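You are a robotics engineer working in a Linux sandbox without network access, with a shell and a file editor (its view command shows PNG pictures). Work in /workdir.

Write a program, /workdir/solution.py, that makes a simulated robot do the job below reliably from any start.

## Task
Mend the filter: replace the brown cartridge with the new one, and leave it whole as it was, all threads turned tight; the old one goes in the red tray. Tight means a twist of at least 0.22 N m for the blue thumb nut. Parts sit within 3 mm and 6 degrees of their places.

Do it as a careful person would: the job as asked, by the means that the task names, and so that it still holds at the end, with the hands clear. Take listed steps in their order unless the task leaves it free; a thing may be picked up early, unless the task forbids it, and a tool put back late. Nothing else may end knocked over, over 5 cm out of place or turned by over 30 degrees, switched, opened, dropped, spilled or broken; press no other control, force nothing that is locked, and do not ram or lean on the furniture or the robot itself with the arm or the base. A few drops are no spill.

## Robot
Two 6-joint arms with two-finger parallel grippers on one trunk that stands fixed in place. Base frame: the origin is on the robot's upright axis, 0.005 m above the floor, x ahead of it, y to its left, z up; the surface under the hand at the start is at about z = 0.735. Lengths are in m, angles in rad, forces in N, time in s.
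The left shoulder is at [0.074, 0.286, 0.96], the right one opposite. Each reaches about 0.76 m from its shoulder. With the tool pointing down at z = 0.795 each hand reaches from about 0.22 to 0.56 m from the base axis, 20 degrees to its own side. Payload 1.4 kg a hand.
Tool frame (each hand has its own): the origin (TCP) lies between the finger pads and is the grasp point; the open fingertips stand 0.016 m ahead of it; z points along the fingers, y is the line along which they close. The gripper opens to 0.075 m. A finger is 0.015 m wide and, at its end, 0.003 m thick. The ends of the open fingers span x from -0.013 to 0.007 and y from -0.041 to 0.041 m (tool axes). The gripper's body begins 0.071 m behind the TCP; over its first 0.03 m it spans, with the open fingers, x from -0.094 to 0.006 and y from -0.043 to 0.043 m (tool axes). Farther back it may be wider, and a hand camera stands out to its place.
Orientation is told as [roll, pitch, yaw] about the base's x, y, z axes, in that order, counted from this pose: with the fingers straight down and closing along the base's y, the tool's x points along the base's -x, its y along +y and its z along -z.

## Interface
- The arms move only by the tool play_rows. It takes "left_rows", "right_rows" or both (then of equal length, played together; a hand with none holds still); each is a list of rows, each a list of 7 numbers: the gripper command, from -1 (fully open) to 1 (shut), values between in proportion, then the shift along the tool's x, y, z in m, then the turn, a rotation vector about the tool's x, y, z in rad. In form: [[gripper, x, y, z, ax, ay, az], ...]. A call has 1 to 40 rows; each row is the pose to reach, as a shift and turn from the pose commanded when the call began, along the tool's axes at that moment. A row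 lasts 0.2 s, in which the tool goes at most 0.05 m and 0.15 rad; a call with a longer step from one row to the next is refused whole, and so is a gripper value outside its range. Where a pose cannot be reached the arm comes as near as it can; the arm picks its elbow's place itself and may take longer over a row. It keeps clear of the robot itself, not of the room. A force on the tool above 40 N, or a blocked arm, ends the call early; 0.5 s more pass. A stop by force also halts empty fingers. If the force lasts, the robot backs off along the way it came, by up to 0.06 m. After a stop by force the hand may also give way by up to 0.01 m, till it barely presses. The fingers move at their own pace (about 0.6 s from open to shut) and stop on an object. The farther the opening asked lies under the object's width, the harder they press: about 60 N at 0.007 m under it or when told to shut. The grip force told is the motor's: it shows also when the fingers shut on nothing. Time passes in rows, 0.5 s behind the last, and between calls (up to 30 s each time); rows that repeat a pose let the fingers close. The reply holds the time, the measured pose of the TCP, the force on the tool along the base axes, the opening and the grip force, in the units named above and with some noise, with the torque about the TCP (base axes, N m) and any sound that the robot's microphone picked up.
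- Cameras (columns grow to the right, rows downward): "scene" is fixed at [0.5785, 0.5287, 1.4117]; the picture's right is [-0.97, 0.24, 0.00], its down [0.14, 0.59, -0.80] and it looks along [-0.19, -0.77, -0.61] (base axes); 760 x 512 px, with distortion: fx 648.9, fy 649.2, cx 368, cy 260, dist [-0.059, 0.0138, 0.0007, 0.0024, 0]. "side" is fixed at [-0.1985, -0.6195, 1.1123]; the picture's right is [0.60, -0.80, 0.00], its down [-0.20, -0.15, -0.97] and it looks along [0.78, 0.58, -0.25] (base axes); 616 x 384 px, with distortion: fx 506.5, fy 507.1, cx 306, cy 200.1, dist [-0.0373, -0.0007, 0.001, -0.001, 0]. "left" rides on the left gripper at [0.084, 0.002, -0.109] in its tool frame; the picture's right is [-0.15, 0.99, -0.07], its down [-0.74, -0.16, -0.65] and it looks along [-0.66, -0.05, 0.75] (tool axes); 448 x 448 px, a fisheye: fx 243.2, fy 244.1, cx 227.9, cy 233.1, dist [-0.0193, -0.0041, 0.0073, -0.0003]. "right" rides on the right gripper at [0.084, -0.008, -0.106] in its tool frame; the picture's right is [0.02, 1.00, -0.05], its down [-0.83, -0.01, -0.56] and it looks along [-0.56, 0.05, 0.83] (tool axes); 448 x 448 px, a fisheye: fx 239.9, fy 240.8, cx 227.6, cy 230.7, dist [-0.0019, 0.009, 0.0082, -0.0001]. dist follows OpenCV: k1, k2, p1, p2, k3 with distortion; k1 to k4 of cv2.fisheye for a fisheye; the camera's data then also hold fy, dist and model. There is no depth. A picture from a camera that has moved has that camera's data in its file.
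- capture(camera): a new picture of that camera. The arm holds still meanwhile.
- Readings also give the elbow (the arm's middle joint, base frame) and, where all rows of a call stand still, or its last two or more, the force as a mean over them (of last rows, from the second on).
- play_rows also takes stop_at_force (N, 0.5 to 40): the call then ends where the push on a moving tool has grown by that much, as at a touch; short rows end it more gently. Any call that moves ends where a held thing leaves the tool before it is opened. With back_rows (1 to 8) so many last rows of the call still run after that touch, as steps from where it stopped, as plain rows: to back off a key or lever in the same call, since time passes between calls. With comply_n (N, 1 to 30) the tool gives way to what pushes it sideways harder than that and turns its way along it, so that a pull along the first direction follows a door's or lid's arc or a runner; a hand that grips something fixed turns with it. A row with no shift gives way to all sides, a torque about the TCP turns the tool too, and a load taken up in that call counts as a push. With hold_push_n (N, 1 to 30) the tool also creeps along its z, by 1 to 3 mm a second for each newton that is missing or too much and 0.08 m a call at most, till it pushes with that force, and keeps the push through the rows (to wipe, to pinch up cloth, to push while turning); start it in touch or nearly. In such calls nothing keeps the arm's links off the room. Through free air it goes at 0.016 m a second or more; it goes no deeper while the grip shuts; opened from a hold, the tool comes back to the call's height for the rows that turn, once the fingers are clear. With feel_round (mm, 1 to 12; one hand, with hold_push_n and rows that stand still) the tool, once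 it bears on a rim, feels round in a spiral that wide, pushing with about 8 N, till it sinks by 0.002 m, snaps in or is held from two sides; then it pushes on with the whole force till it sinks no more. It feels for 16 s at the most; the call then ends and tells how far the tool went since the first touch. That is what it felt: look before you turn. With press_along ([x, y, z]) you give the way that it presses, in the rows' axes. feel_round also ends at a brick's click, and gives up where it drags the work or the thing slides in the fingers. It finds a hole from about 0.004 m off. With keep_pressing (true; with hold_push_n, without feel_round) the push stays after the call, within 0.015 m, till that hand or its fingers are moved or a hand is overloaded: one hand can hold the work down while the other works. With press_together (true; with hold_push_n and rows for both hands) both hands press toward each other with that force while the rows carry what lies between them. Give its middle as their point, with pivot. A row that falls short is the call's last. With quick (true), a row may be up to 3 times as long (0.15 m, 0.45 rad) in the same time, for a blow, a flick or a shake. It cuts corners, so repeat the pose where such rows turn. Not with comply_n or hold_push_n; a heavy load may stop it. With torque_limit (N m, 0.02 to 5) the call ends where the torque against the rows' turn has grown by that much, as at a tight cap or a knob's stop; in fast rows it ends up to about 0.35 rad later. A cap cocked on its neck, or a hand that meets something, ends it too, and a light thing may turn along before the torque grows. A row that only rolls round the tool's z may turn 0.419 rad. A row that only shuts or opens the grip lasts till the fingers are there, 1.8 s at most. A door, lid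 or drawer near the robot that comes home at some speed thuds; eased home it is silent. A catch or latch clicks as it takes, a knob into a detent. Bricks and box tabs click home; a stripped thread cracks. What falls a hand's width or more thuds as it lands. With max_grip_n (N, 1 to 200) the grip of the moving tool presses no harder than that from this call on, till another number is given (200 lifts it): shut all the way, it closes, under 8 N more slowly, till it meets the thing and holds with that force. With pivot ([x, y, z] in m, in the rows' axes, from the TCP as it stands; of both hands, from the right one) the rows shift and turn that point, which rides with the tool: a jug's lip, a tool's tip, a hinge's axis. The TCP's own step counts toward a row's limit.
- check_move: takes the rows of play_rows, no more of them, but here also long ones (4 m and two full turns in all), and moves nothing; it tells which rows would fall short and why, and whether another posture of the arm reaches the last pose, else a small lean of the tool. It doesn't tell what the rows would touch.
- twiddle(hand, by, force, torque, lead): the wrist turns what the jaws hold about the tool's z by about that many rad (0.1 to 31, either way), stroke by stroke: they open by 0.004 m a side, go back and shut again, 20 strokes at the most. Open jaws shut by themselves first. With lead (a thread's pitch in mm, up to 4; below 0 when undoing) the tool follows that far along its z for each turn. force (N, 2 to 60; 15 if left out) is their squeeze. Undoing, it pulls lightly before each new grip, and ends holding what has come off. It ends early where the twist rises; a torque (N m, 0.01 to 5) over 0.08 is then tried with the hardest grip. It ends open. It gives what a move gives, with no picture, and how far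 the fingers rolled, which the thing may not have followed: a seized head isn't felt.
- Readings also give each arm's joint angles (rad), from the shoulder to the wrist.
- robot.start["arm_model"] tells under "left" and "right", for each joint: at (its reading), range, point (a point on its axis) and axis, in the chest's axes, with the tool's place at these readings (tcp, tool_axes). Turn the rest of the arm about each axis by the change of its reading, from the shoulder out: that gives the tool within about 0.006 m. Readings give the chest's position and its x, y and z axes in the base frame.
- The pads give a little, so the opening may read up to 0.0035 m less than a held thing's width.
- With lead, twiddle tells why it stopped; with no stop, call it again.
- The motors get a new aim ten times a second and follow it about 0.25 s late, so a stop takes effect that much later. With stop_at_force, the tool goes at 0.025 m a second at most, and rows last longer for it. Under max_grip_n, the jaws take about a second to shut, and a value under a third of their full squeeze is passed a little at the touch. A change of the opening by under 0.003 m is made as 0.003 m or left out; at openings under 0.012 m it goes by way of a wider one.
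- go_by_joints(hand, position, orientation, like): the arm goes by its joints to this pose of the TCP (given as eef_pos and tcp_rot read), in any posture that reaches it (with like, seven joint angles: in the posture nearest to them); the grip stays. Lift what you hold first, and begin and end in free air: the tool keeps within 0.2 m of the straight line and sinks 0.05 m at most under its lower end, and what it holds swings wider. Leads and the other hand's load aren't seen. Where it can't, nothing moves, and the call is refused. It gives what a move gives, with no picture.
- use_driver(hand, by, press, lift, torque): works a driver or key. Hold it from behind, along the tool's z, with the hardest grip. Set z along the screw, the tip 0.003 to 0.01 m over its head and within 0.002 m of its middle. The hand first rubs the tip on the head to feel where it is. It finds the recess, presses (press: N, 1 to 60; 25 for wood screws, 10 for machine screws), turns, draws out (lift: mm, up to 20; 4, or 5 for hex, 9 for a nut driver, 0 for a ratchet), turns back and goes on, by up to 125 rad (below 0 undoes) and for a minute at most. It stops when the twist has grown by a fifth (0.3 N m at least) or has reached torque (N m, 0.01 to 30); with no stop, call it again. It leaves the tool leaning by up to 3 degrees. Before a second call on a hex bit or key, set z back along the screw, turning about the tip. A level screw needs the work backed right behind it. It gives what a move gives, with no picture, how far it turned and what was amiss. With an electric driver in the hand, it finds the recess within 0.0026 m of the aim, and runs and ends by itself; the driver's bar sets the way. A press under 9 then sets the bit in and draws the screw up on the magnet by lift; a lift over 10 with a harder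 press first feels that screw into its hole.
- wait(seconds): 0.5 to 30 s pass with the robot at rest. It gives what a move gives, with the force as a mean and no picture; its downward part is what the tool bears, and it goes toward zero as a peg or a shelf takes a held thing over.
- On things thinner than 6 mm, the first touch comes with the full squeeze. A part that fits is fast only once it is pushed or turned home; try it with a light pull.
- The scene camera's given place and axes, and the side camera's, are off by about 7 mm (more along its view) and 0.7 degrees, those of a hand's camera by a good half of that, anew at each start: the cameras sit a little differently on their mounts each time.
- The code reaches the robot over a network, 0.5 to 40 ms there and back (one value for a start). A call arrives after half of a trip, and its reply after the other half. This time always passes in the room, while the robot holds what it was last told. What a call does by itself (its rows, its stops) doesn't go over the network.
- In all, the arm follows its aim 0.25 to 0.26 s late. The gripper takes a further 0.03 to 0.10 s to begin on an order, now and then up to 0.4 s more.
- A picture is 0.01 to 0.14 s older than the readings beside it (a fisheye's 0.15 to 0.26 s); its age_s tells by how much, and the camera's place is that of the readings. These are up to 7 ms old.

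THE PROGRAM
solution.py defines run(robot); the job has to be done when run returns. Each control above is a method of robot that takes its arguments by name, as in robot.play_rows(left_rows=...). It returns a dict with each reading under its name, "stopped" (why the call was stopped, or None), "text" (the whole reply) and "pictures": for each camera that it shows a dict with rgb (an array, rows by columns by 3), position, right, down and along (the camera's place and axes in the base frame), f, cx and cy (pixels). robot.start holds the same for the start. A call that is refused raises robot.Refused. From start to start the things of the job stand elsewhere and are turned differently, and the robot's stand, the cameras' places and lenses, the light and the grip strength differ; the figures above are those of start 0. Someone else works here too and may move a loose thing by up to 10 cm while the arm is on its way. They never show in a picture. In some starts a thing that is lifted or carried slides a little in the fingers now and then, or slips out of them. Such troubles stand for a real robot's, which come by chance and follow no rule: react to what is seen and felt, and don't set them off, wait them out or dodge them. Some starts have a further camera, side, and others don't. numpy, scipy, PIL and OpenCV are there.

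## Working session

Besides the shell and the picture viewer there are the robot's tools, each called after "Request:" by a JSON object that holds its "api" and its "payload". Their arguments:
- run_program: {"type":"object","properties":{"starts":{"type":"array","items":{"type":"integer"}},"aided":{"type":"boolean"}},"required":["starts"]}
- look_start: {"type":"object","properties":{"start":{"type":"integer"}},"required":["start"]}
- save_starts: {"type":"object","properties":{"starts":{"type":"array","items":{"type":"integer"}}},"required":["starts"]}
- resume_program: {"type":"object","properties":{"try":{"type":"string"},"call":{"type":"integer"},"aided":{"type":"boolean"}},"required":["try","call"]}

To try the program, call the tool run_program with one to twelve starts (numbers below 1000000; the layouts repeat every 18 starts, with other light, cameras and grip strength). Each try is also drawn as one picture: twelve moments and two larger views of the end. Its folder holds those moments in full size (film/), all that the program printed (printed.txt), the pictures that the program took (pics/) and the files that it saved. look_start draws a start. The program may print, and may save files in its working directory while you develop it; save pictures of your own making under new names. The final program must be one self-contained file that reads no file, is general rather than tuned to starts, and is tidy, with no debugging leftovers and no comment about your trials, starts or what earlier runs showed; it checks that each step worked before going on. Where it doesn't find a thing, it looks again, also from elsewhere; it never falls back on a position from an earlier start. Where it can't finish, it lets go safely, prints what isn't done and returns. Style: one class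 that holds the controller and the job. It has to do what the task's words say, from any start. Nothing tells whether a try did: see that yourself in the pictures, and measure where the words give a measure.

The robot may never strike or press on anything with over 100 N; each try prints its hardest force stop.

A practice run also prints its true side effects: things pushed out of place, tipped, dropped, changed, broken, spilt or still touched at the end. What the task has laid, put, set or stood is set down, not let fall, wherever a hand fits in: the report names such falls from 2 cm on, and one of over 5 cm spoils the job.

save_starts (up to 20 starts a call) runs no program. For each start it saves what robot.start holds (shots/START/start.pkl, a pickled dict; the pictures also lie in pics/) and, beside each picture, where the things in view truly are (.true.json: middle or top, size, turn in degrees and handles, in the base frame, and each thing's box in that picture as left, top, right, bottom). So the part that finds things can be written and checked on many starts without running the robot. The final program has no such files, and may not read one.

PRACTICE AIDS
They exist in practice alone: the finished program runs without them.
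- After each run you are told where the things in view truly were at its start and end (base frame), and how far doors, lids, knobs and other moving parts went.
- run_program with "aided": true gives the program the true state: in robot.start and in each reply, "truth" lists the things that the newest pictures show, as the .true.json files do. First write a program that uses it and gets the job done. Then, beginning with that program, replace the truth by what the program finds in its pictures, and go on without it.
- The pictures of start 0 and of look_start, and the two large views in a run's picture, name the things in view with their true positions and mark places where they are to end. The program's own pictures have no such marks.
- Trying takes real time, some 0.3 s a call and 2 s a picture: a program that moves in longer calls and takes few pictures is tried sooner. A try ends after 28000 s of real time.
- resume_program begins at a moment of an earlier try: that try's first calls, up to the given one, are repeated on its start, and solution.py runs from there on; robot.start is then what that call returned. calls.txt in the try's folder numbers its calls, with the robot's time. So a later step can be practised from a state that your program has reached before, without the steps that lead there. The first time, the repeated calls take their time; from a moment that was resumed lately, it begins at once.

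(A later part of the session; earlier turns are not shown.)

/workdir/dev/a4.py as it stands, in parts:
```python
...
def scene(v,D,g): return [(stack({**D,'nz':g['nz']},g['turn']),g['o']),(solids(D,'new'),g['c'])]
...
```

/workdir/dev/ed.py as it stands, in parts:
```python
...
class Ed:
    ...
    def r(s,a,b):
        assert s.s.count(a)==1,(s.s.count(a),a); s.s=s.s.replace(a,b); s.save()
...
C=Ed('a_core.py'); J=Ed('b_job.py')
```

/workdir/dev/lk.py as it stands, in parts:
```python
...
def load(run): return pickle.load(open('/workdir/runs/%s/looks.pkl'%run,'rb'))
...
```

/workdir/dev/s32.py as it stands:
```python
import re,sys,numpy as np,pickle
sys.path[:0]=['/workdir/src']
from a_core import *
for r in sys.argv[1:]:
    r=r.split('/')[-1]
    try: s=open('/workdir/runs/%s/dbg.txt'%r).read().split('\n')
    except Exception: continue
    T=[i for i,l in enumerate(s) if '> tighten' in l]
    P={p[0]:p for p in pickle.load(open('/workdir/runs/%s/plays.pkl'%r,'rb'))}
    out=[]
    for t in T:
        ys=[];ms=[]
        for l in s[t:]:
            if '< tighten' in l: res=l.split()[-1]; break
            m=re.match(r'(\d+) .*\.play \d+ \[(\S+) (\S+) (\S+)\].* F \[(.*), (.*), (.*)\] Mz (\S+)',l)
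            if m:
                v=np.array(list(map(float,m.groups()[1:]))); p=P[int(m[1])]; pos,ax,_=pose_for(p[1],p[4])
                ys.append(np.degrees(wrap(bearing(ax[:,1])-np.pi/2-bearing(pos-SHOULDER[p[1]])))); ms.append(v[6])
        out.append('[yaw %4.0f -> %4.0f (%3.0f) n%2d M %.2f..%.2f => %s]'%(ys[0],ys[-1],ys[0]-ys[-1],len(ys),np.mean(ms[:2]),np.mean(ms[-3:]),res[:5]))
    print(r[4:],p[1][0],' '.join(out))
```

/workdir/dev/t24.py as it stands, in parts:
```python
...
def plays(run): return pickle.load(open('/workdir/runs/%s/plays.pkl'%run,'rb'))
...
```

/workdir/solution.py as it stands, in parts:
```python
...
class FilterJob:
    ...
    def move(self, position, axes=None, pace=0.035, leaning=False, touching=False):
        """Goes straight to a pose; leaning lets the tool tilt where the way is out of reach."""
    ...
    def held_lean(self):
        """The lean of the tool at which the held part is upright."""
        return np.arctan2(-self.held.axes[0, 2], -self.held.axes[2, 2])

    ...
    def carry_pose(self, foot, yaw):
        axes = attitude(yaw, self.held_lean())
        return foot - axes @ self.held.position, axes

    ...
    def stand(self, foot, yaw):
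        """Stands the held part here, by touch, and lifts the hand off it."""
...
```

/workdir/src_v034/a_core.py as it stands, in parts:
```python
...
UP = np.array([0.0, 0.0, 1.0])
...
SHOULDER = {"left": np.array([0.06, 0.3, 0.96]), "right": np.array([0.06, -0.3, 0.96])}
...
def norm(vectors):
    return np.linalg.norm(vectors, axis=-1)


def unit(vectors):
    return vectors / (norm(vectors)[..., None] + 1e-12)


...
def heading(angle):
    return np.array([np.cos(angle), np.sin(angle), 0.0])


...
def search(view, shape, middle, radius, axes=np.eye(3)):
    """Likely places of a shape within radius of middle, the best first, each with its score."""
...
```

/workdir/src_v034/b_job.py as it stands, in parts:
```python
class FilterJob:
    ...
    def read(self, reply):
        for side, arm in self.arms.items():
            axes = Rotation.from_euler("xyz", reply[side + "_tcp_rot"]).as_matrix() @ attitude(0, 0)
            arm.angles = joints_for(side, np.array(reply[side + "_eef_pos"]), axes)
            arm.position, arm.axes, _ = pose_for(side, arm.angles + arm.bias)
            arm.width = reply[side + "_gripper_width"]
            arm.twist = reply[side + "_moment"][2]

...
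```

Request:
{"api": "run_program", "payload": {"starts": [312,313,314,315,316,317,318,319,320,321,322,323]}}

```text
start 312: the program ran to its end; ended at 922 s after 817 calls; force stops 0; side effects: none; picture: runs/036_start312/film.png
truly, at the start (base frame, m): white filter base middle [0.412, 0.098, 0.81], turned -104.0 degrees; new cartridge middle [0.563, 0.327, 0.775], turned 98.0 degrees; orange pressure plate middle [0.403, 0.112, 0.851], turned -104.0 degrees; clear flask middle [0.403, 0.112, 0.812], turned -104.0 degrees; black sealing washer middle [0.403, 0.112, 0.871], turned -104.0 degrees; blue thumb nut middle [0.403, 0.112, 0.889], turned -104.0 degrees; brown cartridge middle [0.403, 0.112, 0.801], turned -104.0 degrees; scrap top [0.48, -0.12, 0.736], turned -90.0 degrees; binder clip middle [0.272, 0.281, 0.741], turned -72.0 degrees; red tray middle [0.48, -0.12, 0.746], turned -90.0 degrees
truly, at the end (base frame, m): white filter base middle [0.412, 0.098, 0.81], turned -104.0 degrees; new cartridge middle [0.403, 0.112, 0.801], turned 47.0 degrees; orange pressure plate middle [0.403, 0.112, 0.851], turned -110.0 degrees; clear flask middle [0.402, 0.111, 0.812], turned -104.0 degrees; black sealing washer middle [0.403, 0.112, 0.871], turned -102.0 degrees; blue thumb nut middle [0.403, 0.112, 0.889], turned 45.0 degrees; brown cartridge middle [0.489, -0.128, 0.779], turned -118.0 degrees; scrap top [0.48, -0.12, 0.736], turned -90.0 degrees; binder clip middle [0.272, 0.281, 0.741], turned -72.0 degrees
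Trying again, because the plate slipped out of the fingers.
The filter is mended and the old cartridge is in the tray.

start 313: the program ran to its end; ended at 960 s after 841 calls; force stops 0; side effects: none; picture: runs/036_start313/film.png
truly, at the start (base frame, m): white filter base middle [0.522, 0.332, 0.808], turned -115.0 degrees; new cartridge middle [0.349, 0.531, 0.773], turned 56.0 degrees; orange pressure plate middle [0.515, 0.347, 0.849], turned -115.0 degrees; clear flask middle [0.515, 0.347, 0.81], turned -115.0 degrees; black sealing washer middle [0.515, 0.347, 0.869], turned -115.0 degrees; blue thumb nut middle [0.515, 0.347, 0.887], turned -115.0 degrees; brown cartridge middle [0.515, 0.347, 0.799], turned -115.0 degrees; scrap top [0.506, -0.071, 0.734], turned -76.0 degrees; red tray middle [0.506, -0.071, 0.744], turned -76.0 degrees; binder clip middle [0.163, 0.195, 0.739], turned -15.0 degrees
truly, at the end (base frame, m): white filter base middle [0.519, 0.328, 0.808], turned -118.0 degrees; new cartridge middle [0.514, 0.344, 0.799], turned -30.0 degrees; orange pressure plate middle [0.514, 0.344, 0.849], turned -120.0 degrees; clear flask middle [0.513, 0.344, 0.81], turned -118.0 degrees; black sealing washer middle [0.513, 0.344, 0.869], turned -119.0 degrees; blue thumb nut middle [0.514, 0.344, 0.887], turned 26.0 degrees; brown cartridge middle [0.514, -0.079, 0.777], turned -131.0 degrees; scrap top [0.506, -0.071, 0.734], turned -76.0 degrees
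The filter is mended and the old cartridge is in the tray.

start 314: the program ran to its end; ended at 930 s after 814 calls; force stops 0; side effects: none; picture: runs/036_start314/film.png
truly, at the start (base frame, m): white filter base middle [0.436, 0.29, 0.823], turned -137.0 degrees; new cartridge middle [0.696, 0.281, 0.788], turned 141.0 degrees; orange pressure plate middle [0.435, 0.307, 0.864], turned -137.0 degrees; clear flask middle [0.435, 0.307, 0.825], turned -137.0 degrees; black sealing washer middle [0.435, 0.307, 0.884], turned -137.0 degrees; blue thumb nut middle [0.435, 0.307, 0.903], turned -115.0 degrees; brown cartridge middle [0.435, 0.307, 0.814], turned -137.0 degrees; scrap top [0.502, -0.007, 0.749], turned -137.0 degrees; red tray middle [0.502, -0.007, 0.759], turned -137.0 degrees; binder clip middle [0.233, 0.182, 0.754], turned -108.0 degrees
truly, at the end (base frame, m): white filter base middle [0.435, 0.29, 0.823], turned -137.0 degrees; new cartridge middle [0.435, 0.307, 0.814], turned -176.0 degrees; orange pressure plate middle [0.435, 0.307, 0.864], turned -140.0 degrees; clear flask middle [0.436, 0.307, 0.825], turned -137.0 degrees; black sealing washer middle [0.435, 0.306, 0.884], turned -142.0 degrees; blue thumb nut middle [0.435, 0.307, 0.902], turned 167.0 degrees; brown cartridge middle [0.516, -0.02, 0.792], turned 128.0 degrees; scrap top [0.502, -0.007, 0.749], turned -137.0 degrees; binder clip middle [0.233, 0.182, 0.754], turned -108.0 degrees
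The filter is mended and the old cartridge is in the tray.

start 315: the program ran to its end; ended at 1031 s after 895 calls; force stops 0; side effects: none; picture: runs/036_start315/film.png
truly, at the start (base frame, m): white filter base middle [0.464, 0.116, 0.819], turned -117.0 degrees; new cartridge middle [0.589, 0.207, 0.784], turned 155.0 degrees; orange pressure plate middle [0.458, 0.131, 0.861], turned -117.0 degrees; clear flask middle [0.458, 0.131, 0.822], turned -117.0 degrees; black sealing washer middle [0.458, 0.131, 0.881], turned -117.0 degrees; blue thumb nut middle [0.458, 0.131, 0.899], turned -117.0 degrees; brown cartridge middle [0.458, 0.131, 0.81], turned -117.0 degrees; scrap top [0.554, -0.248, 0.746], turned -110.0 degrees; binder clip middle [0.308, 0.078, 0.75], turned -43.0 degrees; red tray middle [0.554, -0.248, 0.756], turned -110.0 degrees
truly, at the end (base frame, m): white filter base middle [0.464, 0.116, 0.819], turned -117.0 degrees; new cartridge middle [0.459, 0.131, 0.81], turned 111.0 degrees; orange pressure plate middle [0.458, 0.131, 0.861], turned -121.0 degrees; clear flask middle [0.458, 0.132, 0.822], turned -117.0 degrees; black sealing washer middle [0.458, 0.132, 0.881], turned -118.0 degrees; blue thumb nut middle [0.458, 0.131, 0.899], turned -129.0 degrees; brown cartridge middle [0.555, -0.25, 0.788], turned -174.0 degrees; scrap top [0.554, -0.248, 0.746], turned -110.0 degrees
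The filter is mended and the old cartridge is in the tray.

start 316: the program ran to its end; ended at 919 s after 807 calls; force stops 0; side effects: none; picture: runs/036_start316/film.png
truly, at the start (base frame, m): white filter base middle [0.439, 0.211, 0.813], turned -87.0 degrees; new cartridge middle [0.479, 0.42, 0.778], turned 97.0 degrees; orange pressure plate middle [0.426, 0.221, 0.855], turned -87.0 degrees; clear flask middle [0.426, 0.221, 0.816], turned -87.0 degrees; black sealing washer middle [0.426, 0.221, 0.875], turned -87.0 degrees; blue thumb nut middle [0.426, 0.221, 0.895], turned -144.0 degrees; brown cartridge middle [0.426, 0.221, 0.804], turned -87.0 degrees; scrap top [0.485, -0.154, 0.74], turned -92.0 degrees; red tray middle [0.485, -0.154, 0.75], turned -92.0 degrees; binder clip middle [0.194, 0.102, 0.744], turned -110.0 degrees
truly, at the end (base frame, m): white filter base middle [0.439, 0.211, 0.813], turned -87.0 degrees; new cartridge middle [0.426, 0.221, 0.804], turned 41.0 degrees; orange pressure plate middle [0.426, 0.221, 0.855], turned -134.0 degrees; clear flask middle [0.426, 0.221, 0.816], turned -88.0 degrees; black sealing washer middle [0.426, 0.22, 0.875], turned -98.0 degrees; blue thumb nut middle [0.426, 0.221, 0.893], turned 1.0 degrees; brown cartridge middle [0.493, -0.153, 0.782], turned -61.0 degrees; scrap top [0.485, -0.154, 0.74], turned -92.0 degrees
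The filter is mended and the old cartridge is in the tray.

start 317: the program ran to its end; ended at 1000 s after 870 calls; force stops 0; side effects: none; picture: runs/036_start317/film.png
truly, at the start (base frame, m): white filter base middle [0.509, 0.174, 0.823], turned -157.0 degrees; new cartridge middle [0.348, 0.213, 0.788], turned -118.0 degrees; orange pressure plate middle [0.514, 0.19, 0.864], turned -157.0 degrees; clear flask middle [0.514, 0.19, 0.825], turned -157.0 degrees; black sealing washer middle [0.514, 0.19, 0.884], turned -157.0 degrees; blue thumb nut middle [0.514, 0.19, 0.904], turned 94.0 degrees; brown cartridge middle [0.514, 0.19, 0.814], turned -157.0 degrees; scrap top [0.553, -0.051, 0.749], turned -88.0 degrees; binder clip middle [0.275, 0.283, 0.754], turned -79.0 degrees; red tray middle [0.553, -0.051, 0.759], turned -88.0 degrees
truly, at the end (base frame, m): white filter base middle [0.509, 0.174, 0.823], turned -158.0 degrees; new cartridge middle [0.514, 0.19, 0.814], turned -167.0 degrees; orange pressure plate middle [0.514, 0.19, 0.864], turned -159.0 degrees; clear flask middle [0.513, 0.19, 0.825], turned -59.0 degrees; black sealing washer middle [0.514, 0.19, 0.884], turned -148.0 degrees; blue thumb nut middle [0.514, 0.19, 0.902], turned -146.0 degrees; brown cartridge middle [0.562, -0.058, 0.792], turned -129.0 degrees; scrap top [0.553, -0.051, 0.749], turned -88.0 degrees; binder clip middle [0.275, 0.283, 0.754], turned -79.0 degrees
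The filter is mended and the old cartridge is in the tray.

start 318: the program ran to its end; ended at 915 s after 813 calls; force stops 0; side effects: none; picture: runs/036_start318/film.png
truly, at the start (base frame, m): white filter base middle [0.468, 0.324, 0.814], turned -120.0 degrees; new cartridge middle [0.562, 0.144, 0.779], turned 72.0 degrees; orange pressure plate middle [0.462, 0.34, 0.855], turned -120.0 degrees; clear flask middle [0.462, 0.34, 0.816], turned -120.0 degrees; black sealing washer middle [0.462, 0.34, 0.875], turned -120.0 degrees; blue thumb nut middle [0.462, 0.34, 0.894], turned 71.0 degrees; brown cartridge middle [0.462, 0.34, 0.805], turned -120.0 degrees; scrap top [0.466, -0.189, 0.74], turned -77.0 degrees; red tray middle [0.466, -0.189, 0.75], turned -77.0 degrees; binder clip middle [0.249, 0.144, 0.745], turned -42.0 degrees
truly, at the end (base frame, m): white filter base middle [0.466, 0.322, 0.814], turned -123.0 degrees; new cartridge middle [0.462, 0.338, 0.805], turned 152.0 degrees; orange pressure plate middle [0.461, 0.337, 0.855], turned -122.0 degrees; clear flask middle [0.46, 0.338, 0.816], turned -124.0 degrees; black sealing washer middle [0.461, 0.338, 0.875], turned -124.0 degrees; blue thumb nut middle [0.461, 0.338, 0.893], turned 25.0 degrees; brown cartridge middle [0.474, -0.198, 0.783], turned -146.0 degrees; scrap top [0.466, -0.189, 0.74], turned -77.0 degrees
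The filter is mended and the old cartridge is in the tray.

start 319: the program ran to its end; ended at 982 s after 816 calls; force stops 0; side effects: none; picture: runs/036_start319/film.png
truly, at the start (base frame, m): white filter base middle [0.49, 0.226, 0.809], turned -23.0 degrees; new cartridge middle [0.501, 0.426, 0.774], turned 177.0 degrees; orange pressure plate middle [0.475, 0.219, 0.85], turned -23.0 degrees; clear flask middle [0.475, 0.219, 0.811], turned -23.0 degrees; black sealing washer middle [0.475, 0.219, 0.87], turned -23.0 degrees; blue thumb nut middle [0.475, 0.219, 0.888], turned 124.0 degrees; brown cartridge middle [0.475, 0.219, 0.8], turned -23.0 degrees; scrap top [0.489, -0.186, 0.735], turned -107.0 degrees; red tray middle [0.489, -0.186, 0.745], turned -107.0 degrees
truly, at the end (base frame, m): white filter base middle [0.49, 0.225, 0.809], turned -23.0 degrees; new cartridge middle [0.476, 0.219, 0.8], turned 179.0 degrees; orange pressure plate middle [0.476, 0.218, 0.85], turned 32.0 degrees; clear flask middle [0.476, 0.218, 0.811], turned -24.0 degrees; black sealing washer middle [0.476, 0.218, 0.87], turned -22.0 degrees; blue thumb nut middle [0.475, 0.218, 0.888], turned -53.0 degrees; brown cartridge middle [0.511, -0.214, 0.778], turned -61.0 degrees; scrap top [0.489, -0.186, 0.735], turned -107.0 degrees
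The filter is mended and the old cartridge is in the tray.

start 320: the program ran to its end; ended at 1259 s after 1140 calls; force stops 0; side effects: none; picture: runs/036_start320/film.png
truly, at the start (base frame, m): white filter base middle [0.476, -0.073, 0.81], turned -108.0 degrees; new cartridge middle [0.644, -0.12, 0.775], turned 65.0 degrees; orange pressure plate middle [0.467, -0.059, 0.851], turned -108.0 degrees; clear flask middle [0.467, -0.059, 0.812], turned -108.0 degrees; black sealing washer middle [0.467, -0.059, 0.871], turned -108.0 degrees; blue thumb nut middle [0.467, -0.059, 0.889], turned -108.0 degrees; brown cartridge middle [0.467, -0.059, 0.801], turned -108.0 degrees; scrap top [0.333, -0.501, 0.736], turned -142.0 degrees; binder clip middle [0.304, -0.059, 0.741], turned -62.0 degrees; red tray middle [0.333, -0.501, 0.746], turned -142.0 degrees
truly, at the end (base frame, m): white filter base middle [0.476, -0.074, 0.81], turned -108.0 degrees; new cartridge middle [0.468, -0.059, 0.801], turned -4.0 degrees; orange pressure plate middle [0.467, -0.059, 0.851], turned -115.0 degrees; clear flask middle [0.468, -0.059, 0.812], turned -106.0 degrees; black sealing washer middle [0.467, -0.059, 0.871], turned -110.0 degrees; blue thumb nut middle [0.467, -0.059, 0.889], turned -90.0 degrees; brown cartridge middle [0.335, -0.504, 0.779], turned -126.0 degrees; scrap top [0.333, -0.501, 0.736], turned -142.0 degrees; red tray middle [0.333, -0.501, 0.746], turned -142.0 degrees
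The filter is mended and the old cartridge is in the tray.

start 321: the program ran to its end; ended at 1036 s after 890 calls; force stops 0; side effects: none; picture: runs/036_start321/film.png
truly, at the start (base frame, m): white filter base middle [0.438, 0.168, 0.812], turned -94.0 degrees; new cartridge middle [0.606, 0.346, 0.777], turned 91.0 degrees; orange pressure plate middle [0.426, 0.18, 0.853], turned -94.0 degrees; clear flask middle [0.426, 0.18, 0.814], turned -94.0 degrees; black sealing washer middle [0.426, 0.18, 0.873], turned -94.0 degrees; blue thumb nut middle [0.426, 0.18, 0.891], turned -94.0 degrees; brown cartridge middle [0.426, 0.18, 0.803], turned -94.0 degrees; scrap top [0.596, -0.157, 0.738], turned -74.0 degrees; binder clip middle [0.266, 0.108, 0.743], turned -50.0 degrees; red tray middle [0.596, -0.157, 0.748], turned -74.0 degrees
truly, at the end (base frame, m): white filter base middle [0.438, 0.169, 0.812], turned -94.0 degrees; new cartridge middle [0.427, 0.181, 0.803], turned 68.0 degrees; orange pressure plate middle [0.427, 0.18, 0.853], turned -92.0 degrees; clear flask middle [0.427, 0.181, 0.814], turned -94.0 degrees; black sealing washer middle [0.427, 0.18, 0.873], turned -98.0 degrees; blue thumb nut middle [0.426, 0.18, 0.891], turned -73.0 degrees; brown cartridge middle [0.601, -0.159, 0.781], turned -137.0 degrees; scrap top [0.596, -0.157, 0.738], turned -74.0 degrees
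Trying again, because the old cartridge slipped out of the fingers.
The filter is mended and the old cartridge is in the tray.

start 322: the program ran to its end; ended at 910 s after 797 calls; force stops 0; side effects: none; picture: runs/036_start322/film.png
truly, at the start (base frame, m): white filter base middle [0.46, 0.177, 0.82], turned -75.0 degrees; new cartridge middle [0.409, 0.416, 0.785], turned -160.0 degrees; orange pressure plate middle [0.445, 0.184, 0.862], turned -75.0 degrees; clear flask middle [0.445, 0.184, 0.823], turned -75.0 degrees; black sealing washer middle [0.445, 0.184, 0.882], turned -75.0 degrees; blue thumb nut middle [0.445, 0.184, 0.901], turned -49.0 degrees; brown cartridge middle [0.445, 0.184, 0.811], turned -75.0 degrees; scrap top [0.546, -0.155, 0.747], turned -99.0 degrees; red tray middle [0.546, -0.155, 0.757], turned -99.0 degrees; binder clip middle [0.264, 0.268, 0.751], turned -79.0 degrees
truly, at the end (base frame, m): white filter base middle [0.46, 0.177, 0.82], turned -75.0 degrees; new cartridge middle [0.445, 0.184, 0.811], turned 153.0 degrees; orange pressure plate middle [0.445, 0.184, 0.862], turned -80.0 degrees; clear flask middle [0.446, 0.184, 0.823], turned -74.0 degrees; black sealing washer middle [0.445, 0.184, 0.882], turned -109.0 degrees; blue thumb nut middle [0.445, 0.184, 0.9], turned -63.0 degrees; brown cartridge middle [0.563, -0.171, 0.789], turned -103.0 degrees; scrap top [0.546, -0.155, 0.747], turned -99.0 degrees; binder clip middle [0.264, 0.268, 0.751], turned -79.0 degrees
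The filter is mended and the old cartridge is in the tray.

start 323: the program ran to its end; ended at 903 s after 811 calls; force stops 0; side effects: none; picture: runs/036_start323/film.png
truly, at the start (base frame, m): white filter base middle [0.433, 0.431, 0.811], turned -129.0 degrees; new cartridge middle [0.45, 0.591, 0.776], turned 88.0 degrees; orange pressure plate middle [0.43, 0.447, 0.853], turned -129.0 degrees; clear flask middle [0.43, 0.447, 0.814], turned -129.0 degrees; black sealing washer middle [0.43, 0.447, 0.873], turned -129.0 degrees; blue thumb nut middle [0.43, 0.447, 0.891], turned 2.0 degrees; brown cartridge middle [0.43, 0.447, 0.802], turned -129.0 degrees; scrap top [0.436, 0.209, 0.738], turned -103.0 degrees; binder clip middle [0.211, 0.193, 0.742], turned -77.0 degrees
truly, at the end (base frame, m): white filter base middle [0.43, 0.422, 0.811], turned -137.0 degrees; new cartridge middle [0.43, 0.44, 0.802], turned 95.0 degrees; orange pressure plate middle [0.429, 0.439, 0.853], turned -136.0 degrees; clear flask middle [0.43, 0.44, 0.814], turned -137.0 degrees; black sealing washer middle [0.43, 0.44, 0.873], turned -134.0 degrees; blue thumb nut middle [0.429, 0.439, 0.891], turned -39.0 degrees; brown cartridge middle [0.437, 0.21, 0.78], turned 165.0 degrees; scrap top [0.436, 0.209, 0.738], turned -103.0 degrees
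The filter is mended and the old cartridge is in the tray.
```

```bash
cd /workdir && python3 dev/s32.py runs/036_*; ls shots | head -3; python3 - <<'E'
import json,glob
f=sorted(glob.glob('/workdir/shots/*/pics/*scene.true.json'))[0]
d=json.load(open(f))
for t in (d if isinstance(d,list) else d.get('things',d)): print(json.dumps(t)[:420])
E
grep -n "find_tray\|SURVEY" runs/036_start319/dbg.txt | cut -c1-400; sed -n '/^def red_tray/,/^def /p' src/a_core.py
```

```text
start312 l [yaw  -74 -> -105 ( 31) n21 M 0.13..0.29 => 0.250] [yaw   74 ->   71 (  3) n 4 M 0.30..0.45 => 0.407]
start313 l [yaw  -71 ->  -94 ( 22) n15 M 0.14..0.29 => 0.253] [yaw   86 ->   79 (  8) n 9 M 0.18..0.47 => 0.427]
start314 l [yaw -101 -> -109 (  8) n 7 M 0.11..0.21 => 0.180] [yaw   69 ->   42 ( 27) n22 M 0.22..0.39 => 0.360]
start315 l [yaw  -73 -> -106 ( 33) n20 M 0.10..0.28 => 0.253] [yaw   74 ->   70 (  4) n 6 M 0.26..0.45 => 0.420]
start316 l [yaw  -75 -> -110 ( 35) n23 M 0.13..0.27 => 0.330] [yaw   69 ->   66 (  3) n 5 M 0.24..0.45 => 0.420]
start317 l [yaw  -45 ->  -77 ( 32) n23 M 0.21..0.38 => 0.360]
start318 l [yaw  -73 -> -104 ( 30) n16 M 0.13..0.44 => 0.403]
start319 l [yaw  -65 -> -107 ( 42) n28 M 0.12..0.37 => 0.355]
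start320 r [yaw  -40 ->  -65 ( 25) n19 M 0.21..0.50 => 0.457]
start321 l [yaw  -30 ->  -60 ( 31) n23 M 0.12..0.43 => 0.413]
start322 l [yaw  -82 -> -108 ( 26) n16 M 0.18..0.34 => 0.310] [yaw   72 ->   69 (  2) n 5 M 0.22..0.51 => 0.463]
start323 l [yaw  -73 ->  -96 ( 23) n14 M 0.10..0.33 => 0.297] [yaw   84 ->   60 ( 24) n21 M 0.23..0.29 => 0.347]
0
1
10
{"name": "white filter base", "centre": [0.466, -0.036, 0.813], "size": [0.15, 0.153, 0.155], "yaw": -116.0, "tilt": 0, "foot_top_z": [0.735, 0.89], "box": [297, 297, 402, 453]}
{"name": "new cartridge", "centre": [0.63, -0.037, 0.778], "size": [0.043, 0.041, 0.085], "yaw": 57.0, "tilt": 0, "foot_top_z": [0.735, 0.82], "box": [197, 374, 241, 442]}
{"name": "orange pressure plate", "centre": [0.459, -0.021, 0.854], "size": [0.043, 0.041, 0.016], "yaw": -116.0, "tilt": 0, "foot_top_z": [0.846, 0.862], "box": [334, 344, 369, 368]}
{"name": "clear flask", "centre": [0.459, -0.021, 0.815], "size": [0.057, 0.056, 0.108], "yaw": -116.0, "tilt": 0, "foot_top_z": [0.761, 0.869], "box": [328, 330, 375, 415]}
{"name": "black sealing washer", "centre": [0.459, -0.021, 0.874], "size": [0.028, 0.027, 0.01], "yaw": -116.0, "tilt": 0, "foot_top_z": [0.869, 0.879], "box": [339, 331, 363, 350]}
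{"name": "blue thumb nut", "centre": [0.459, -0.021, 0.893], "size": [0.034, 0.03, 0.026], "yaw": -18.0, "tilt": 0, "foot_top_z": [0.88, 0.906], "box": [336, 311, 365, 340]}
{"name": "brown cartridge", "centre": [0.459, -0.021, 0.804], "size": [0.043, 0.041, 0.085], "yaw": -116.0, "tilt": 0, "foot_top_z": [0.761, 0.846], "box": [334, 358, 370, 413]}
{"name": "scrap", "top": [0.389, -0.24, 0.739], "size": [0.124, 0.144], "yaw": 79.0}
{"name": "binder clip", "centre": [0.255, -0.085, 0.744], "size": [0.032, 0.053, 0.017], "yaw": -87.0, "tilt": 0, "foot_top_z": [0.735, 0.752], "box": [462, 335, 499, 359]}
{"name": "red tray", "centre": [0.389, -0.24, 0.749], "size": [0.13, 0.15, 0.028], "yaw": 79.0, "tilt": 0, "foot_top_z": [0.735, 0.763], "box": [317, 263, 415, 330]}
31:24 43  SURVEY left spout 30.000 filter [484.9 209.6 720.5]  new cartridge [510.7 424.1 718.2]  tray [493.7 -208.0 720.5] 
599:308 402     > find_tray
600:309 402     < find_tray [505.8 -215.6 720.5]
616:319 414     > find_tray
619:323 418     < find_tray [502.7 -210.5 720.5]
def red_tray(view, middle, radius):
    """The middle of the red tray's underside, if the view shows most of it within radius of middle."""
    step = 0.004
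    grid = level_grid(middle, radius, step)
    pixels = project(view, grid + 0.022 * UP)
    red, green, blue = np.moveaxis(sample(view.log, pixels), -1, 0)
    seen, redness = sample(view.clear, pixels) > 0.9, red - green
    best, tray = 0.25, None
    for least in (0.3, 0.4, 0.5, 0.6, 0.7):
        mask = cv2.morphologyEx((seen & (redness > least) & (green - blue < 1.3 * redness)).astype(np.uint8),
                                cv2.MORPH_OPEN, np.ones((3, 3)))
        mask = cv2.morphologyEx(mask, cv2.MORPH_CLOSE, np.ones((9, 9)))
        for patch in cv2.findContours(mask, cv2.RETR_EXTERNAL, cv2.CHAIN_APPROX_SIMPLE)[0]:
            centre, sides, _ = cv2.minAreaRect(patch)
            if min(sides) * step > 0.1 and max(sides) * step < 0.2:
                inside = cv2.fillPoly(np.zeros_like(mask), [patch], 1)
                around = cv2.dilate(inside, np.ones((15, 15))) - inside
                if (seen & (around > 0)).sum() > 0.4 * around.sum():
                    contrast = np.median(redness[seen & (inside > 0)]) - np.median(redness[seen & (around > 0)])
                    merit = contrast * cv2.contourArea(patch) / np.prod(sides)
                    if merit > best:
                        best, tray = merit, grid[0, 0] + step * np.r_[centre, 0]
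    return tray


def most_seen(sightings, within):
```

View /workdir/runs/036_start319/film.png

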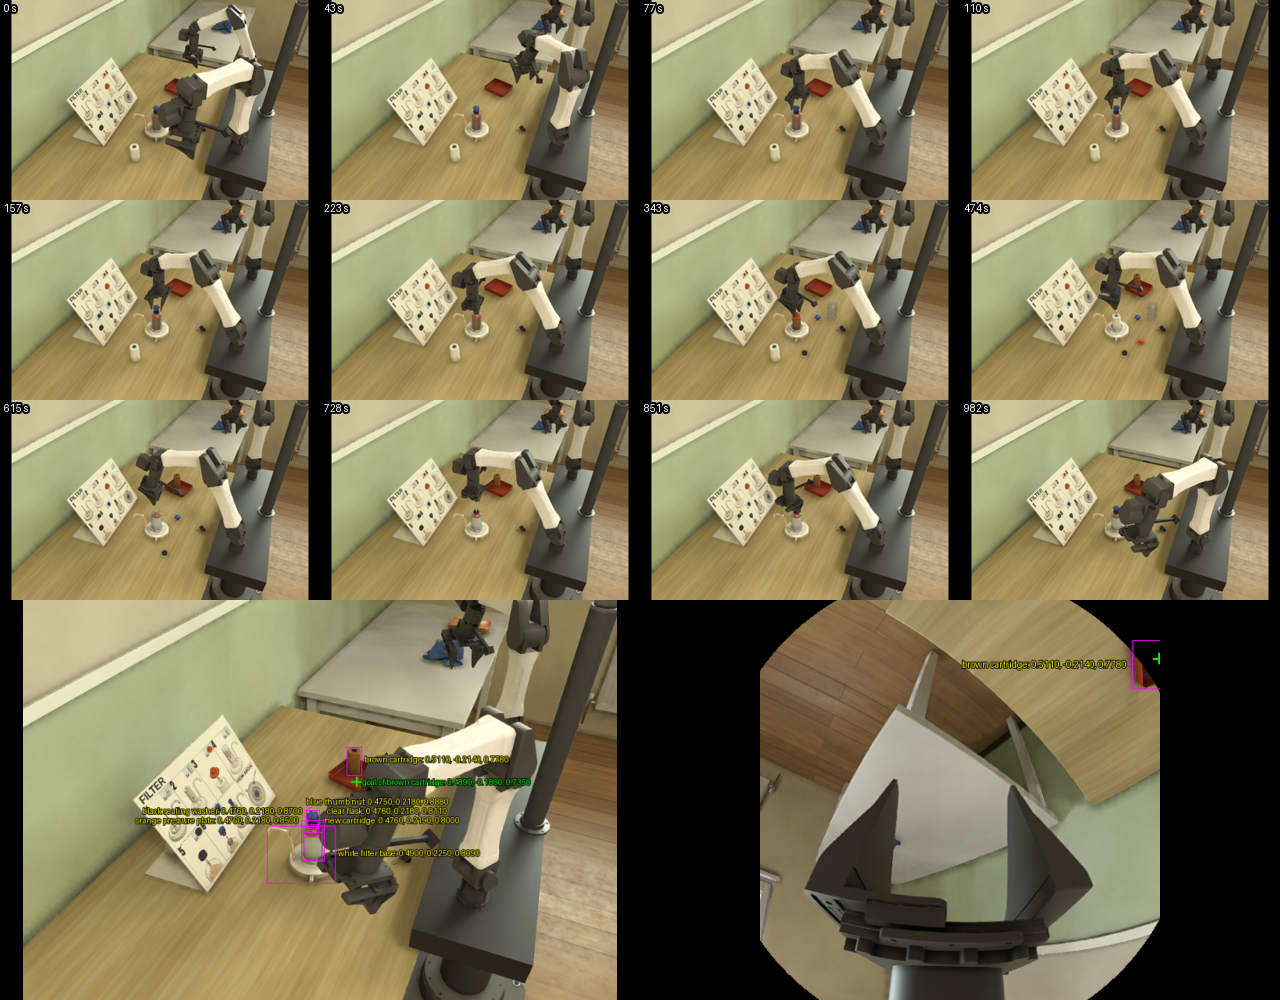

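```bash
cd /workdir && sed -n 590,622p runs/036_start319/dbg.txt | cut -c1-220; python3 dev/lk.py 036_start319 2 1.3 - 309 323
```

```text
302 388     < close_on True
302 388     > lift
303 390      .play 7 [476.0 211.2 832.5] w 42.100 F [1.1, 0.2, -2.3] Mz 0.000
304 395      .play 23 [474.8 212.6 964.4] w 42.100 F [-0.1, 0.4, -2.0] Mz 0.000
305 395     watch old cartridge [53.5 -0.3 51.6] lean 48.593 
305 395    > discard
306 397     .play 5 [472.7 213.4 1002.6] w 42.100 F [0.5, -0.1, -1.7] Mz 0.010
307 401     .play 15 [494.9 -203.4 1010.7] w 42.100 F [0.3, -0.8, -0.6] Mz 0.030
308 402     .play 6 [491.6 -205.9 923.0] w 42.100 F [-2.1, 2.6, 0.4] Mz 0.050
308 402     > find_tray
309 402     < find_tray [505.8 -215.6 720.5]
310 404     .play 6 [501.8 -213.3 832.0] w 42.100 F [-3.1, 2.6, 0.6] Mz 0.030
310 404     > stand [505.8 -215.6 726.5] -0.864
311 404      watch old cartridge [53.5 -0.3 51.6] lean 48.593 
312 406      .play 5 [508.9 -216.8 813.1] w 42.100 F [-0.6, 0.0, 0.4] Mz 0.040
312 406      > lower [503.9 -212.9 808.8] M 0.025
313 407       .play 1 [508.5 -219.3 811.1] miss [4.6 -6.4 4.3] [-2.0 -1.7 -0.2] w 42.100 F [-3.9, 4.8, 3.3] Mz -0.040
314 408       .play 1 [509.0 -219.3 811.5] miss [5.1 -6.4 6.7] [-2.1 -1.8 -0.1] w 42.100 F [0.0, -0.5, 4.4] Mz 0.020
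315 408       .play 1 [509.0 -219.2 811.1] miss [5.1 -6.3 8.3] [-2.1 -1.8 -0.1] w 42.100 F [-0.7, 0.1, 5.4] Mz -0.030
315 408      < lower True
315 408      > let_go
316 410       .play 1 [512.5 -222.9 812.3] miss [3.5 -3.8 1.2] [-1.3 -1.2 -0.1] w 42.100 F [3.0, -4.4, 1.2] Mz 0.040
316 410       > set_jaws 0.060
317 411        .play 2 [509.7 -219.7 805.2] w 60.100 F [-2.0, 2.7, 0.9] Mz -0.040
318 413      .play 7 [507.2 -215.3 819.9] w 60.100 F [0.9, -0.5, -1.2] Mz 0.040
319 414     .play 6 [508.4 -214.6 911.3] w 60.100 F [0.4, -0.6, -0.9] Mz 0.010
319 414     > find_tray
321 416      .play 4 [508.2 -213.9 932.3] w 60.100 F [2.4, -3.0, 0.4] Mz -0.010
322 418      .play 9 [386.8 -74.4 1027.7] w 60.100 F [1.0, 1.0, 0.9] Mz -0.050
323 418     < find_tray [502.7 -210.5 720.5]
323 418  > fit new cartridge
323 418   > shift new cartridge . [481.6 210.0 753.3]
323 418    > take new cartridge [481.6 210.0 753.3]
```

View /workdir/pics/o.png

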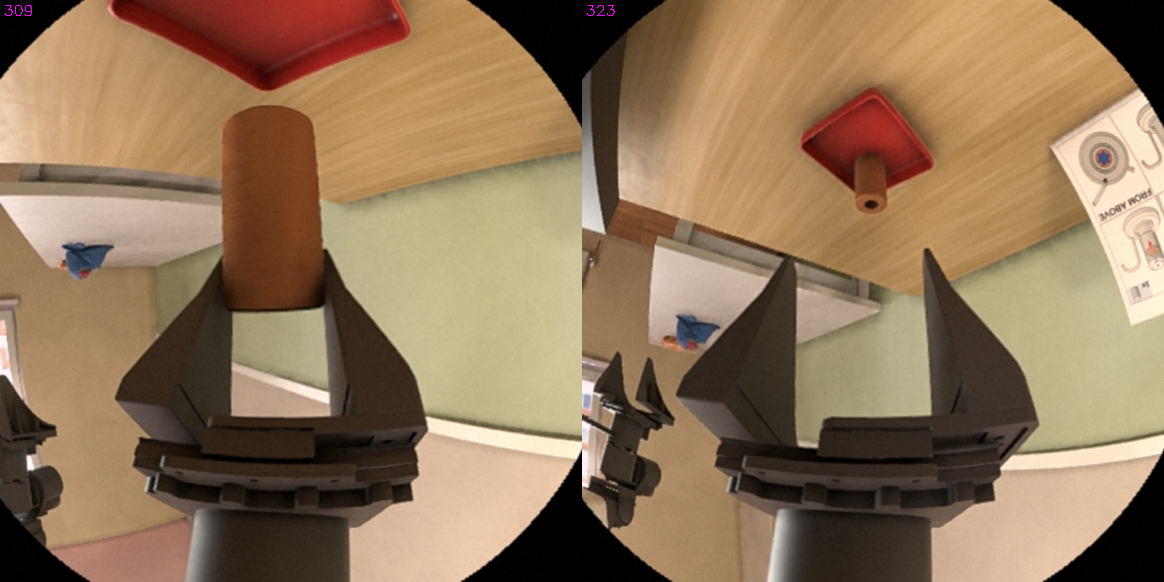

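```bash
cd /workdir && cat > dev/s33.py <<'E'
import re,sys,numpy as np
sys.path[:0]=['/workdir/src']
from a_core import *
off={312:(9,-8),313:(8,-8),314:(14,-13),315:(1,-2),316:(8,1),317:(9,-7),318:(8,-9),319:(22,-28),320:(2,-3),321:(5,-2),322:(17,-16),323:(1,1)}
import pickle
for s,o in off.items():
    L=open('/workdir/runs/036_start%d/dbg.txt'%s).read().split('\n')
    P={p[0]:p for p in pickle.load(open('/workdir/runs/036_start%d/plays.pkl'%s,'rb'))}
    i=max(k for k,l in enumerate(L) if '> discard' in l)
    vec=lambda l:np.array(list(map(float,re.search(r'\[([^\]]*)\]',l)[1].split())))
    sv=[l for l in L if 'SURVEY' in l][0]; sv=vec(sv[sv.index('tray'):])
    est=vec(next(l for l in L[i:] if '< find_tray' in l))
    lean=float(next(l for l in L[i:] if 'watch' in l).split('lean')[1].split()[0])
    j=next(k for k in range(i,len(L)) if '< lower' in L[k]); k0=next(k for k in range(i,len(L)) if '> lower' in L[k])
    side=P[int(L[j-1].split()[0])][1]; d=unit((est/1000-SHOULDER[side])*[1,1,0])
    miss=vec(L[j-1])-vec(L[k0])
    print(s,side,'reach %.2f lean %3.0f true off %5.1f | overshoot %5.1f touch high %5.1f est-survey %5.1f'%(norm((est/1000-SHOULDER[side])[:2]),lean,np.dot(o,d[:2]),miss@d,miss[2]+8,(est-sv)@d))
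E
python3 dev/s33.py
```

```text
312 left reach 0.61 lean  34 true off  12.0 | overshoot   3.7 touch high   4.0 est-survey   0.1
313 left reach 0.59 lean  29 true off  11.2 | overshoot   1.7 touch high   0.5 est-survey   5.5
314 left reach 0.56 lean  18 true off  19.0 | overshoot  -1.2 touch high   5.8 est-survey  16.3
315 right reach 0.49 lean   3 true off   0.8 | overshoot   0.1 touch high  -1.1 est-survey   5.8
316 right reach 0.45 lean  19 true off   7.9 | overshoot   3.0 touch high   1.1 est-survey  10.6
317 left reach 0.62 lean  33 true off  11.4 | overshoot   1.8 touch high   2.1 est-survey   5.6
318 left reach 0.65 lean  39 true off  12.0 | overshoot   2.8 touch high   4.5 est-survey   7.5
319 left reach 0.68 lean  49 true off  35.6 | overshoot   8.1 touch high  10.3 est-survey  13.7
320 right reach 0.35 lean  23 true off   3.4 | overshoot   0.3 touch high   3.2 est-survey  -2.8
321 right reach 0.55 lean  18 true off   4.4 | overshoot   1.2 touch high  -0.5 est-survey -15.2
322 left reach 0.68 lean  49 true off  23.3 | overshoot   5.5 touch high   8.4 est-survey  13.0
323 left reach 0.39 lean   8 true off   0.7 | overshoot  -0.0 touch high   2.0 est-survey  -2.9
```

```bash
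cd /workdir && PYTHONPATH=dev python3 - <<'E'
from ed import *
J.r('''                self.move(*self.carry_pose(self.places["tray"] + 0.045 * UP, yaw), leaning=True)
                self.stand(self.places["tray"] + 0.006 * UP, yaw)
''','''                spot = self.places["tray"] - OVERREACH * self.held_lean() * heading(yaw)
                self.move(*self.carry_pose(spot + 0.045 * UP, yaw), leaning=True)
                self.stand(spot + 0.006 * UP, yaw)
''')
C.r('''ATTEMPTS = 6
''','''ATTEMPTS = 6
# How far the drooping hand lands beyond a place that it has seen, for each radian that it leans out.
OVERREACH = 0.025
''')
E
dev/build.sh clean; diff solution.py src_v034/solution.py; md5sum solution.py; sed -n 130,330p src/a_core.py
```

```text
68,69d67
< # How far the drooping hand lands beyond a place that it has seen, for each radian that it leans out.
< OVERREACH = 0.025
1126,1128c1124,1125
<                 spot = self.places["tray"] - OVERREACH * self.held_lean() * heading(yaw)
<                 self.move(*self.carry_pose(spot + 0.045 * UP, yaw), leaning=True)
<                 self.stand(spot + 0.006 * UP, yaw)
---
>                 self.move(*self.carry_pose(self.places["tray"] + 0.045 * UP, yaw), leaning=True)
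>                 self.stand(self.places["tray"] + 0.006 * UP, yaw)
ed461de5a512385ab846c48ec031d789  solution.py
    axes = swing @ spin([0.0, pitch, 0.0]) @ spin([-angles[4], 0.0, 0.0]) @ spin(-angles[5] * UP)
    position = hubs[-1] - axes @ WRIST
    pins = np.array([UP, swing[:, 1], swing[:, 1], swing[:, 1], ways[4], -axes[:, 2]])
    return position, axes, np.vstack([np.cross(pins, position - hubs).T, pins.T])


def stack_shape(stack):
    """The base with these parts on its rod, each at its height; the flask is too faint to count."""
    pieces = [np.array(SHAPES[name]) + [0, 0, 0, 0, high, 0, high] for name, high in stack.items() if name != "flask"]
    return np.vstack([BASE] + pieces)


def length_of(name):
    return SHAPES[name][-1][6]


def is_tall(name):
    return length_of(name) > 0.05


def middle_of(name, part):
    return part.position + length_of(name) / 2 * part.axes[:, 2]


def is_upright(axes):
    return axes[2, 2] > 0.8


def is_lying(axes):
    return abs(axes[2, 2]) < 0.8


def foot_height(name, axes):
    """How high over the table the foot of a part is when it rests with these axes."""
    rims = np.array(SHAPES[name])[:, 3:].reshape(-1, 2)
    return max(rims @ [norm(axes[:2, 2]), -axes[2, 2]])


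def resting_poses(name):
    """The ways in which a part may come to rest: its axes, and its foot from the point of the table under its middle."""
    ways = [np.eye(3)] + [spin([0.0, np.pi, 0.0])] * (name in ("nut", "plate"))
    for yaw in np.radians(np.arange(0, {"nut": 360, "plate": 0}.get(name, 180), 15)):
        ways.append(spin(yaw * UP) @ spin([0.0, 1.1 if name == "nut" else np.pi / 2, 0.0]) @ spin(np.pi / 6 * UP))
    return [(axes, np.r_[-length_of(name) / 2 * axes[:2, 2], foot_height(name, axes)]) for axes in ways]


def grip_yaws(name, axes):
    """The yaws at which the jaws close squarely on a part with these axes; None where any will do."""
    if is_lying(axes):
        return bearing(axes[:, 2]) + np.array([0.0, np.pi])
    return bearing(axes[:, 0]) + np.arange(6) * np.pi / 3 if name == "nut" else None


def as_if_upright(name, part):
    """The foot of an upright part that would be gripped at the same place as this one."""
    if is_upright(part.axes):
        return part.position
    grip, table = GRIPS[name], part.position[2] - foot_height(name, part.axes)
    hold = part.position + grip.height * part.axes[:, 2]
    return np.r_[hold[:2], max(hold[2], table + 0.019 - grip.point[2]) - grip.height]


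def cast(shape, eye, rays):
    """Where along each ray it enters each piece; infinite for a miss."""
    _, x, y, low_r, low_z, top_r, top_z = np.asarray(shape, float).T
    dx, dy, dz = (rays[:, [i]] for i in range(3))
    dz = np.where(abs(dz) < 1e-9, 1e-9, dz)
    near, far = np.sort([(low_z - eye[2]) / dz, (top_z - eye[2]) / dz], axis=0)
    slope = (top_r - low_r) / (top_z - low_z)
    radius, x, y = low_r + slope * (eye[2] - low_z), eye[0] - x, eye[1] - y
    a, b, c = dx**2 + dy**2 - (slope * dz) ** 2, x * dx + y * dy - radius * slope * dz, x**2 + y**2 - radius**2
    root = b * b - a * c
    wall = (-b - np.sqrt(np.maximum(root, 0))) / a
    through_wall = (root > 0) & (wall >= near) & (wall <= far)
    return np.where((a * near + 2 * b) * near + c <= 0, near, np.where(through_wall, wall, np.inf))


def outline(shape, eye, focal):
    """Points where a material ends as seen from eye, their outward steps of one pixel, and that material."""
    shape = np.asarray(shape, float)
    points, tangents, owners = [], [], []
    for index, (material, x, y, low_r, low_z, top_r, top_z) in enumerate(shape):
        pixel = norm(eye - [x, y, top_z]) / focal
        count = int(np.clip(np.pi * low_r / pixel, 10, 80))
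        ring = np.exp(2j * np.pi * np.arange(count) / count)
        for radius, z in ((low_r, low_z), (top_r, top_z)):
            points.append(np.c_[x + radius * ring.real, y + radius * ring.imag, np.full(count, z)])
            tangents.append(np.c_[-ring.imag, ring.real, np.zeros(count)])
        away = eye[:2] - [x, y]
        radius = low_r + (top_r - low_r) / (top_z - low_z) * (eye[2] - low_z)
        half = np.arccos(np.clip(radius / (norm(away) + 1e-9), -1, 1))
        steps = int((top_z - low_z) / pixel / (1.5 if material == CLEAR else 4))
        for angle in bearing(away) + np.array([half, -half]):
            start, end = [x, y, low_z] + low_r * heading(angle), [x, y, top_z] + top_r * heading(angle)
            points.append(start + (np.arange(steps)[:, None] + 0.5) / max(steps, 1) * (end - start))
            tangents.append(np.tile(end - start, (steps, 1)))
        owners += [index] * (2 * count + 2 * steps)
    points, owners = np.vstack(points), np.array(owners)
    rays = points - eye
    normals = unit(np.cross(rays, np.vstack(tangents))) * norm(rays)[:, None] / focal
    depth = np.array([cast(shape, eye, rays + side * normals) for side in (0.15, -0.15)])
    own = np.isfinite(depth[:, np.arange(len(points)), owners])
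    alike = np.isfinite(depth.min(axis=2)) & (shape[depth.argmin(axis=2), 0] == shape[owners, 0])
    keep = (own[0] != own[1]) & (own == alike).all(axis=0)
    normals[own[0]] *= -1
    return points[keep], normals[keep], shape[owners[keep], 0].astype(int)


def finger_outline(width, eye, focal):
    """The same for the two fingers, in the tool's frame."""
    points, normals = [], []
    for side in (1, -1):
        corners = (FINGER_EDGE + [0, width / 2, 0]) * [1, side, 1]
        for start, end in zip(corners, corners[1:]):
            line = start + np.linspace(0.15, 0.85, 8)[:, None] * (end - start)
            points.append(line)
            normals.append(side * unit(np.cross(end - start, line - eye)) * norm(line - eye)[:, None] / focal)
    points = np.vstack(points)
    return points, np.vstack(normals), np.full(len(points), BLACK)


def flask_outline(eye, focal):
    """The same for the flask, of which only the mouth and the two faces of the far shoulder are sharp."""
    bend = np.array([0.021, 0.101])
    outward = unit(np.array([eye[2] - bend[1], norm(eye[:2]) + bend[0]]))
    points, normals = [], []
    for radius, z, half, side, count in ((0.0283, 0, 0, 1, 26), (0.025, 0, np.pi, -1, 30),
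                                         (*bend + 0.004 * outward, np.pi, 1, 10), (*bend + 0.0068 * outward, np.pi, 1, 30)):
        out = np.array([heading(bearing(eye) + half + angle) for angle in np.linspace(-0.95, 0.95, count)])
        points.append(radius * out + z * UP)
        normals.append(side * unit(np.cross(points[-1] - eye, np.cross(UP, out))) * norm(points[-1] - eye)[:, None] / focal)
    points = np.vstack(points)
    return points, np.vstack(normals), np.full(len(points), CLEAR)


def make_view(picture):
    """A hand camera's picture, made ready for measuring."""
    rgb = cv2.GaussianBlur(np.asarray(picture["rgb"], np.float32), (0, 0), 0.6)
    left, _, right = np.linalg.svd(np.array([picture["right"], picture["down"], picture["along"]], float).T)
    clear = cv2.erode((rgb.max(axis=2) > 8).astype(np.float32), np.ones((7, 7)), borderValue=0)
    return SimpleNamespace(
        rgb=rgb, log=np.log(rgb + 12), clear=clear, eye=np.array(picture["position"], float), axes=left @ right,
        focal=np.array([picture["f"], picture.get("fy", picture["f"])]),
        centre=np.array([picture["cx"], picture["cy"]]), bend=np.r_[picture["dist"][3::-1], 1.0])


def project(view, points):
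    local = (points - view.eye) @ view.axes
    off_axis = norm(local[..., :2]) + 1e-12
    angle = np.minimum(np.arctan2(off_axis, local[..., 2]), 1.4)
    return local[..., :2] * (angle * np.polyval(view.bend, angle**2) / off_axis)[..., None] * view.focal + view.centre


def sample(image, pixels):
    grid = np.asarray(pixels, np.float32).reshape(len(pixels), -1, 2)
    values = cv2.remap(image, grid, None, cv2.INTER_LINEAR, borderMode=cv2.BORDER_REPLICATE)
    return values.reshape(pixels.shape[:-1] + image.shape[2:])


def hide_gripper(view, position, axes, width):
    """Marks the pixels that show the gripper as not to be measured."""
    root = np.array([[-0.09, 0, -0.06], [0.005, 0, -0.06], [0.005, 0.028, -0.06]])
    hulls = [(hull + [0, width / 2, 0]) * [1, side, 1] for side in (1, -1)
             for hull in (FINGER_EDGE[:5], np.vstack([FINGER_EDGE[[0, 1, 4, 5]], root]))]
    hulls.append(np.array([(x, y, z) for x in (0.006, -0.094) for y in (-0.06, 0.06) for z in (-0.058, -0.1)]))
    mask = np.zeros(view.clear.shape, np.uint8)
    for hull in hulls:
        cv2.fillConvexPoly(mask, cv2.convexHull(project(view, position + hull @ axes.T).round().astype(np.int32)), 1)
    mask[int(0.82 * len(mask)):] = 1
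    view.clear[cv2.dilate(mask, cv2.getStructuringElement(cv2.MORPH_ELLIPSE, (7, 7))) > 0] = 0


def edge_offsets(view, pixels, normals, tints, reach):
    """For each outline point, how far outward the nearest edge of the right colours lies, and its contrast."""
    steps = np.arange(-reach - 1, reach + 1.01, 0.25)
    line = pixels[:, None] + steps[None, :, None] * normals[:, None]
    rgb, steps = sample(view.rgb, line), steps[4:-4]
    fall = (rgb[:, :-8] - rgb[:, 8:]) / (rgb.mean(axis=1, keepdims=True) + 12)
    response = np.einsum("ijk,ik->ij", fall, tints)
    best = (response * (1 - 0.3 * (steps / max(reach, 4)) ** 2)).argmax(axis=1)
    peak = response[np.arange(len(best)), best]
    weight = np.maximum(response - 0.6 * peak[:, None], 0) * (abs(steps - steps[best, None]) < 1.6) + 1e-9
    inside = (best > 0) & (best < len(steps) - 1)
    return (weight * steps).sum(axis=1) / weight.sum(axis=1), np.where(inside, peak, 0)


def trace(view, shape, position, axes):
    """A shape's outline in a view: points, pixels, outward normals and materials. A number stands for the fingers."""
    eye, focal = (view.eye - position) @ axes, view.focal[0]
    if shape is SHAPES["flask"] and is_upright(axes):
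        points, steps, materials = flask_outline(eye, focal)
    else:
        points, steps, materials = (finger_outline if np.isscalar(shape) else outline)(shape, eye, focal)
    points = position + points @ axes.T
    pixels = project(view, points)
    return points, pixels, unit(project(view, points + steps @ axes.T) - pixels), materials


def hide_shape(view, shape, position, axes):
    """Marks the pixels that show this shape as not to be measured."""
    hull = cv2.convexHull(trace(view, shape, position, axes)[1].round().astype(np.int32))
```

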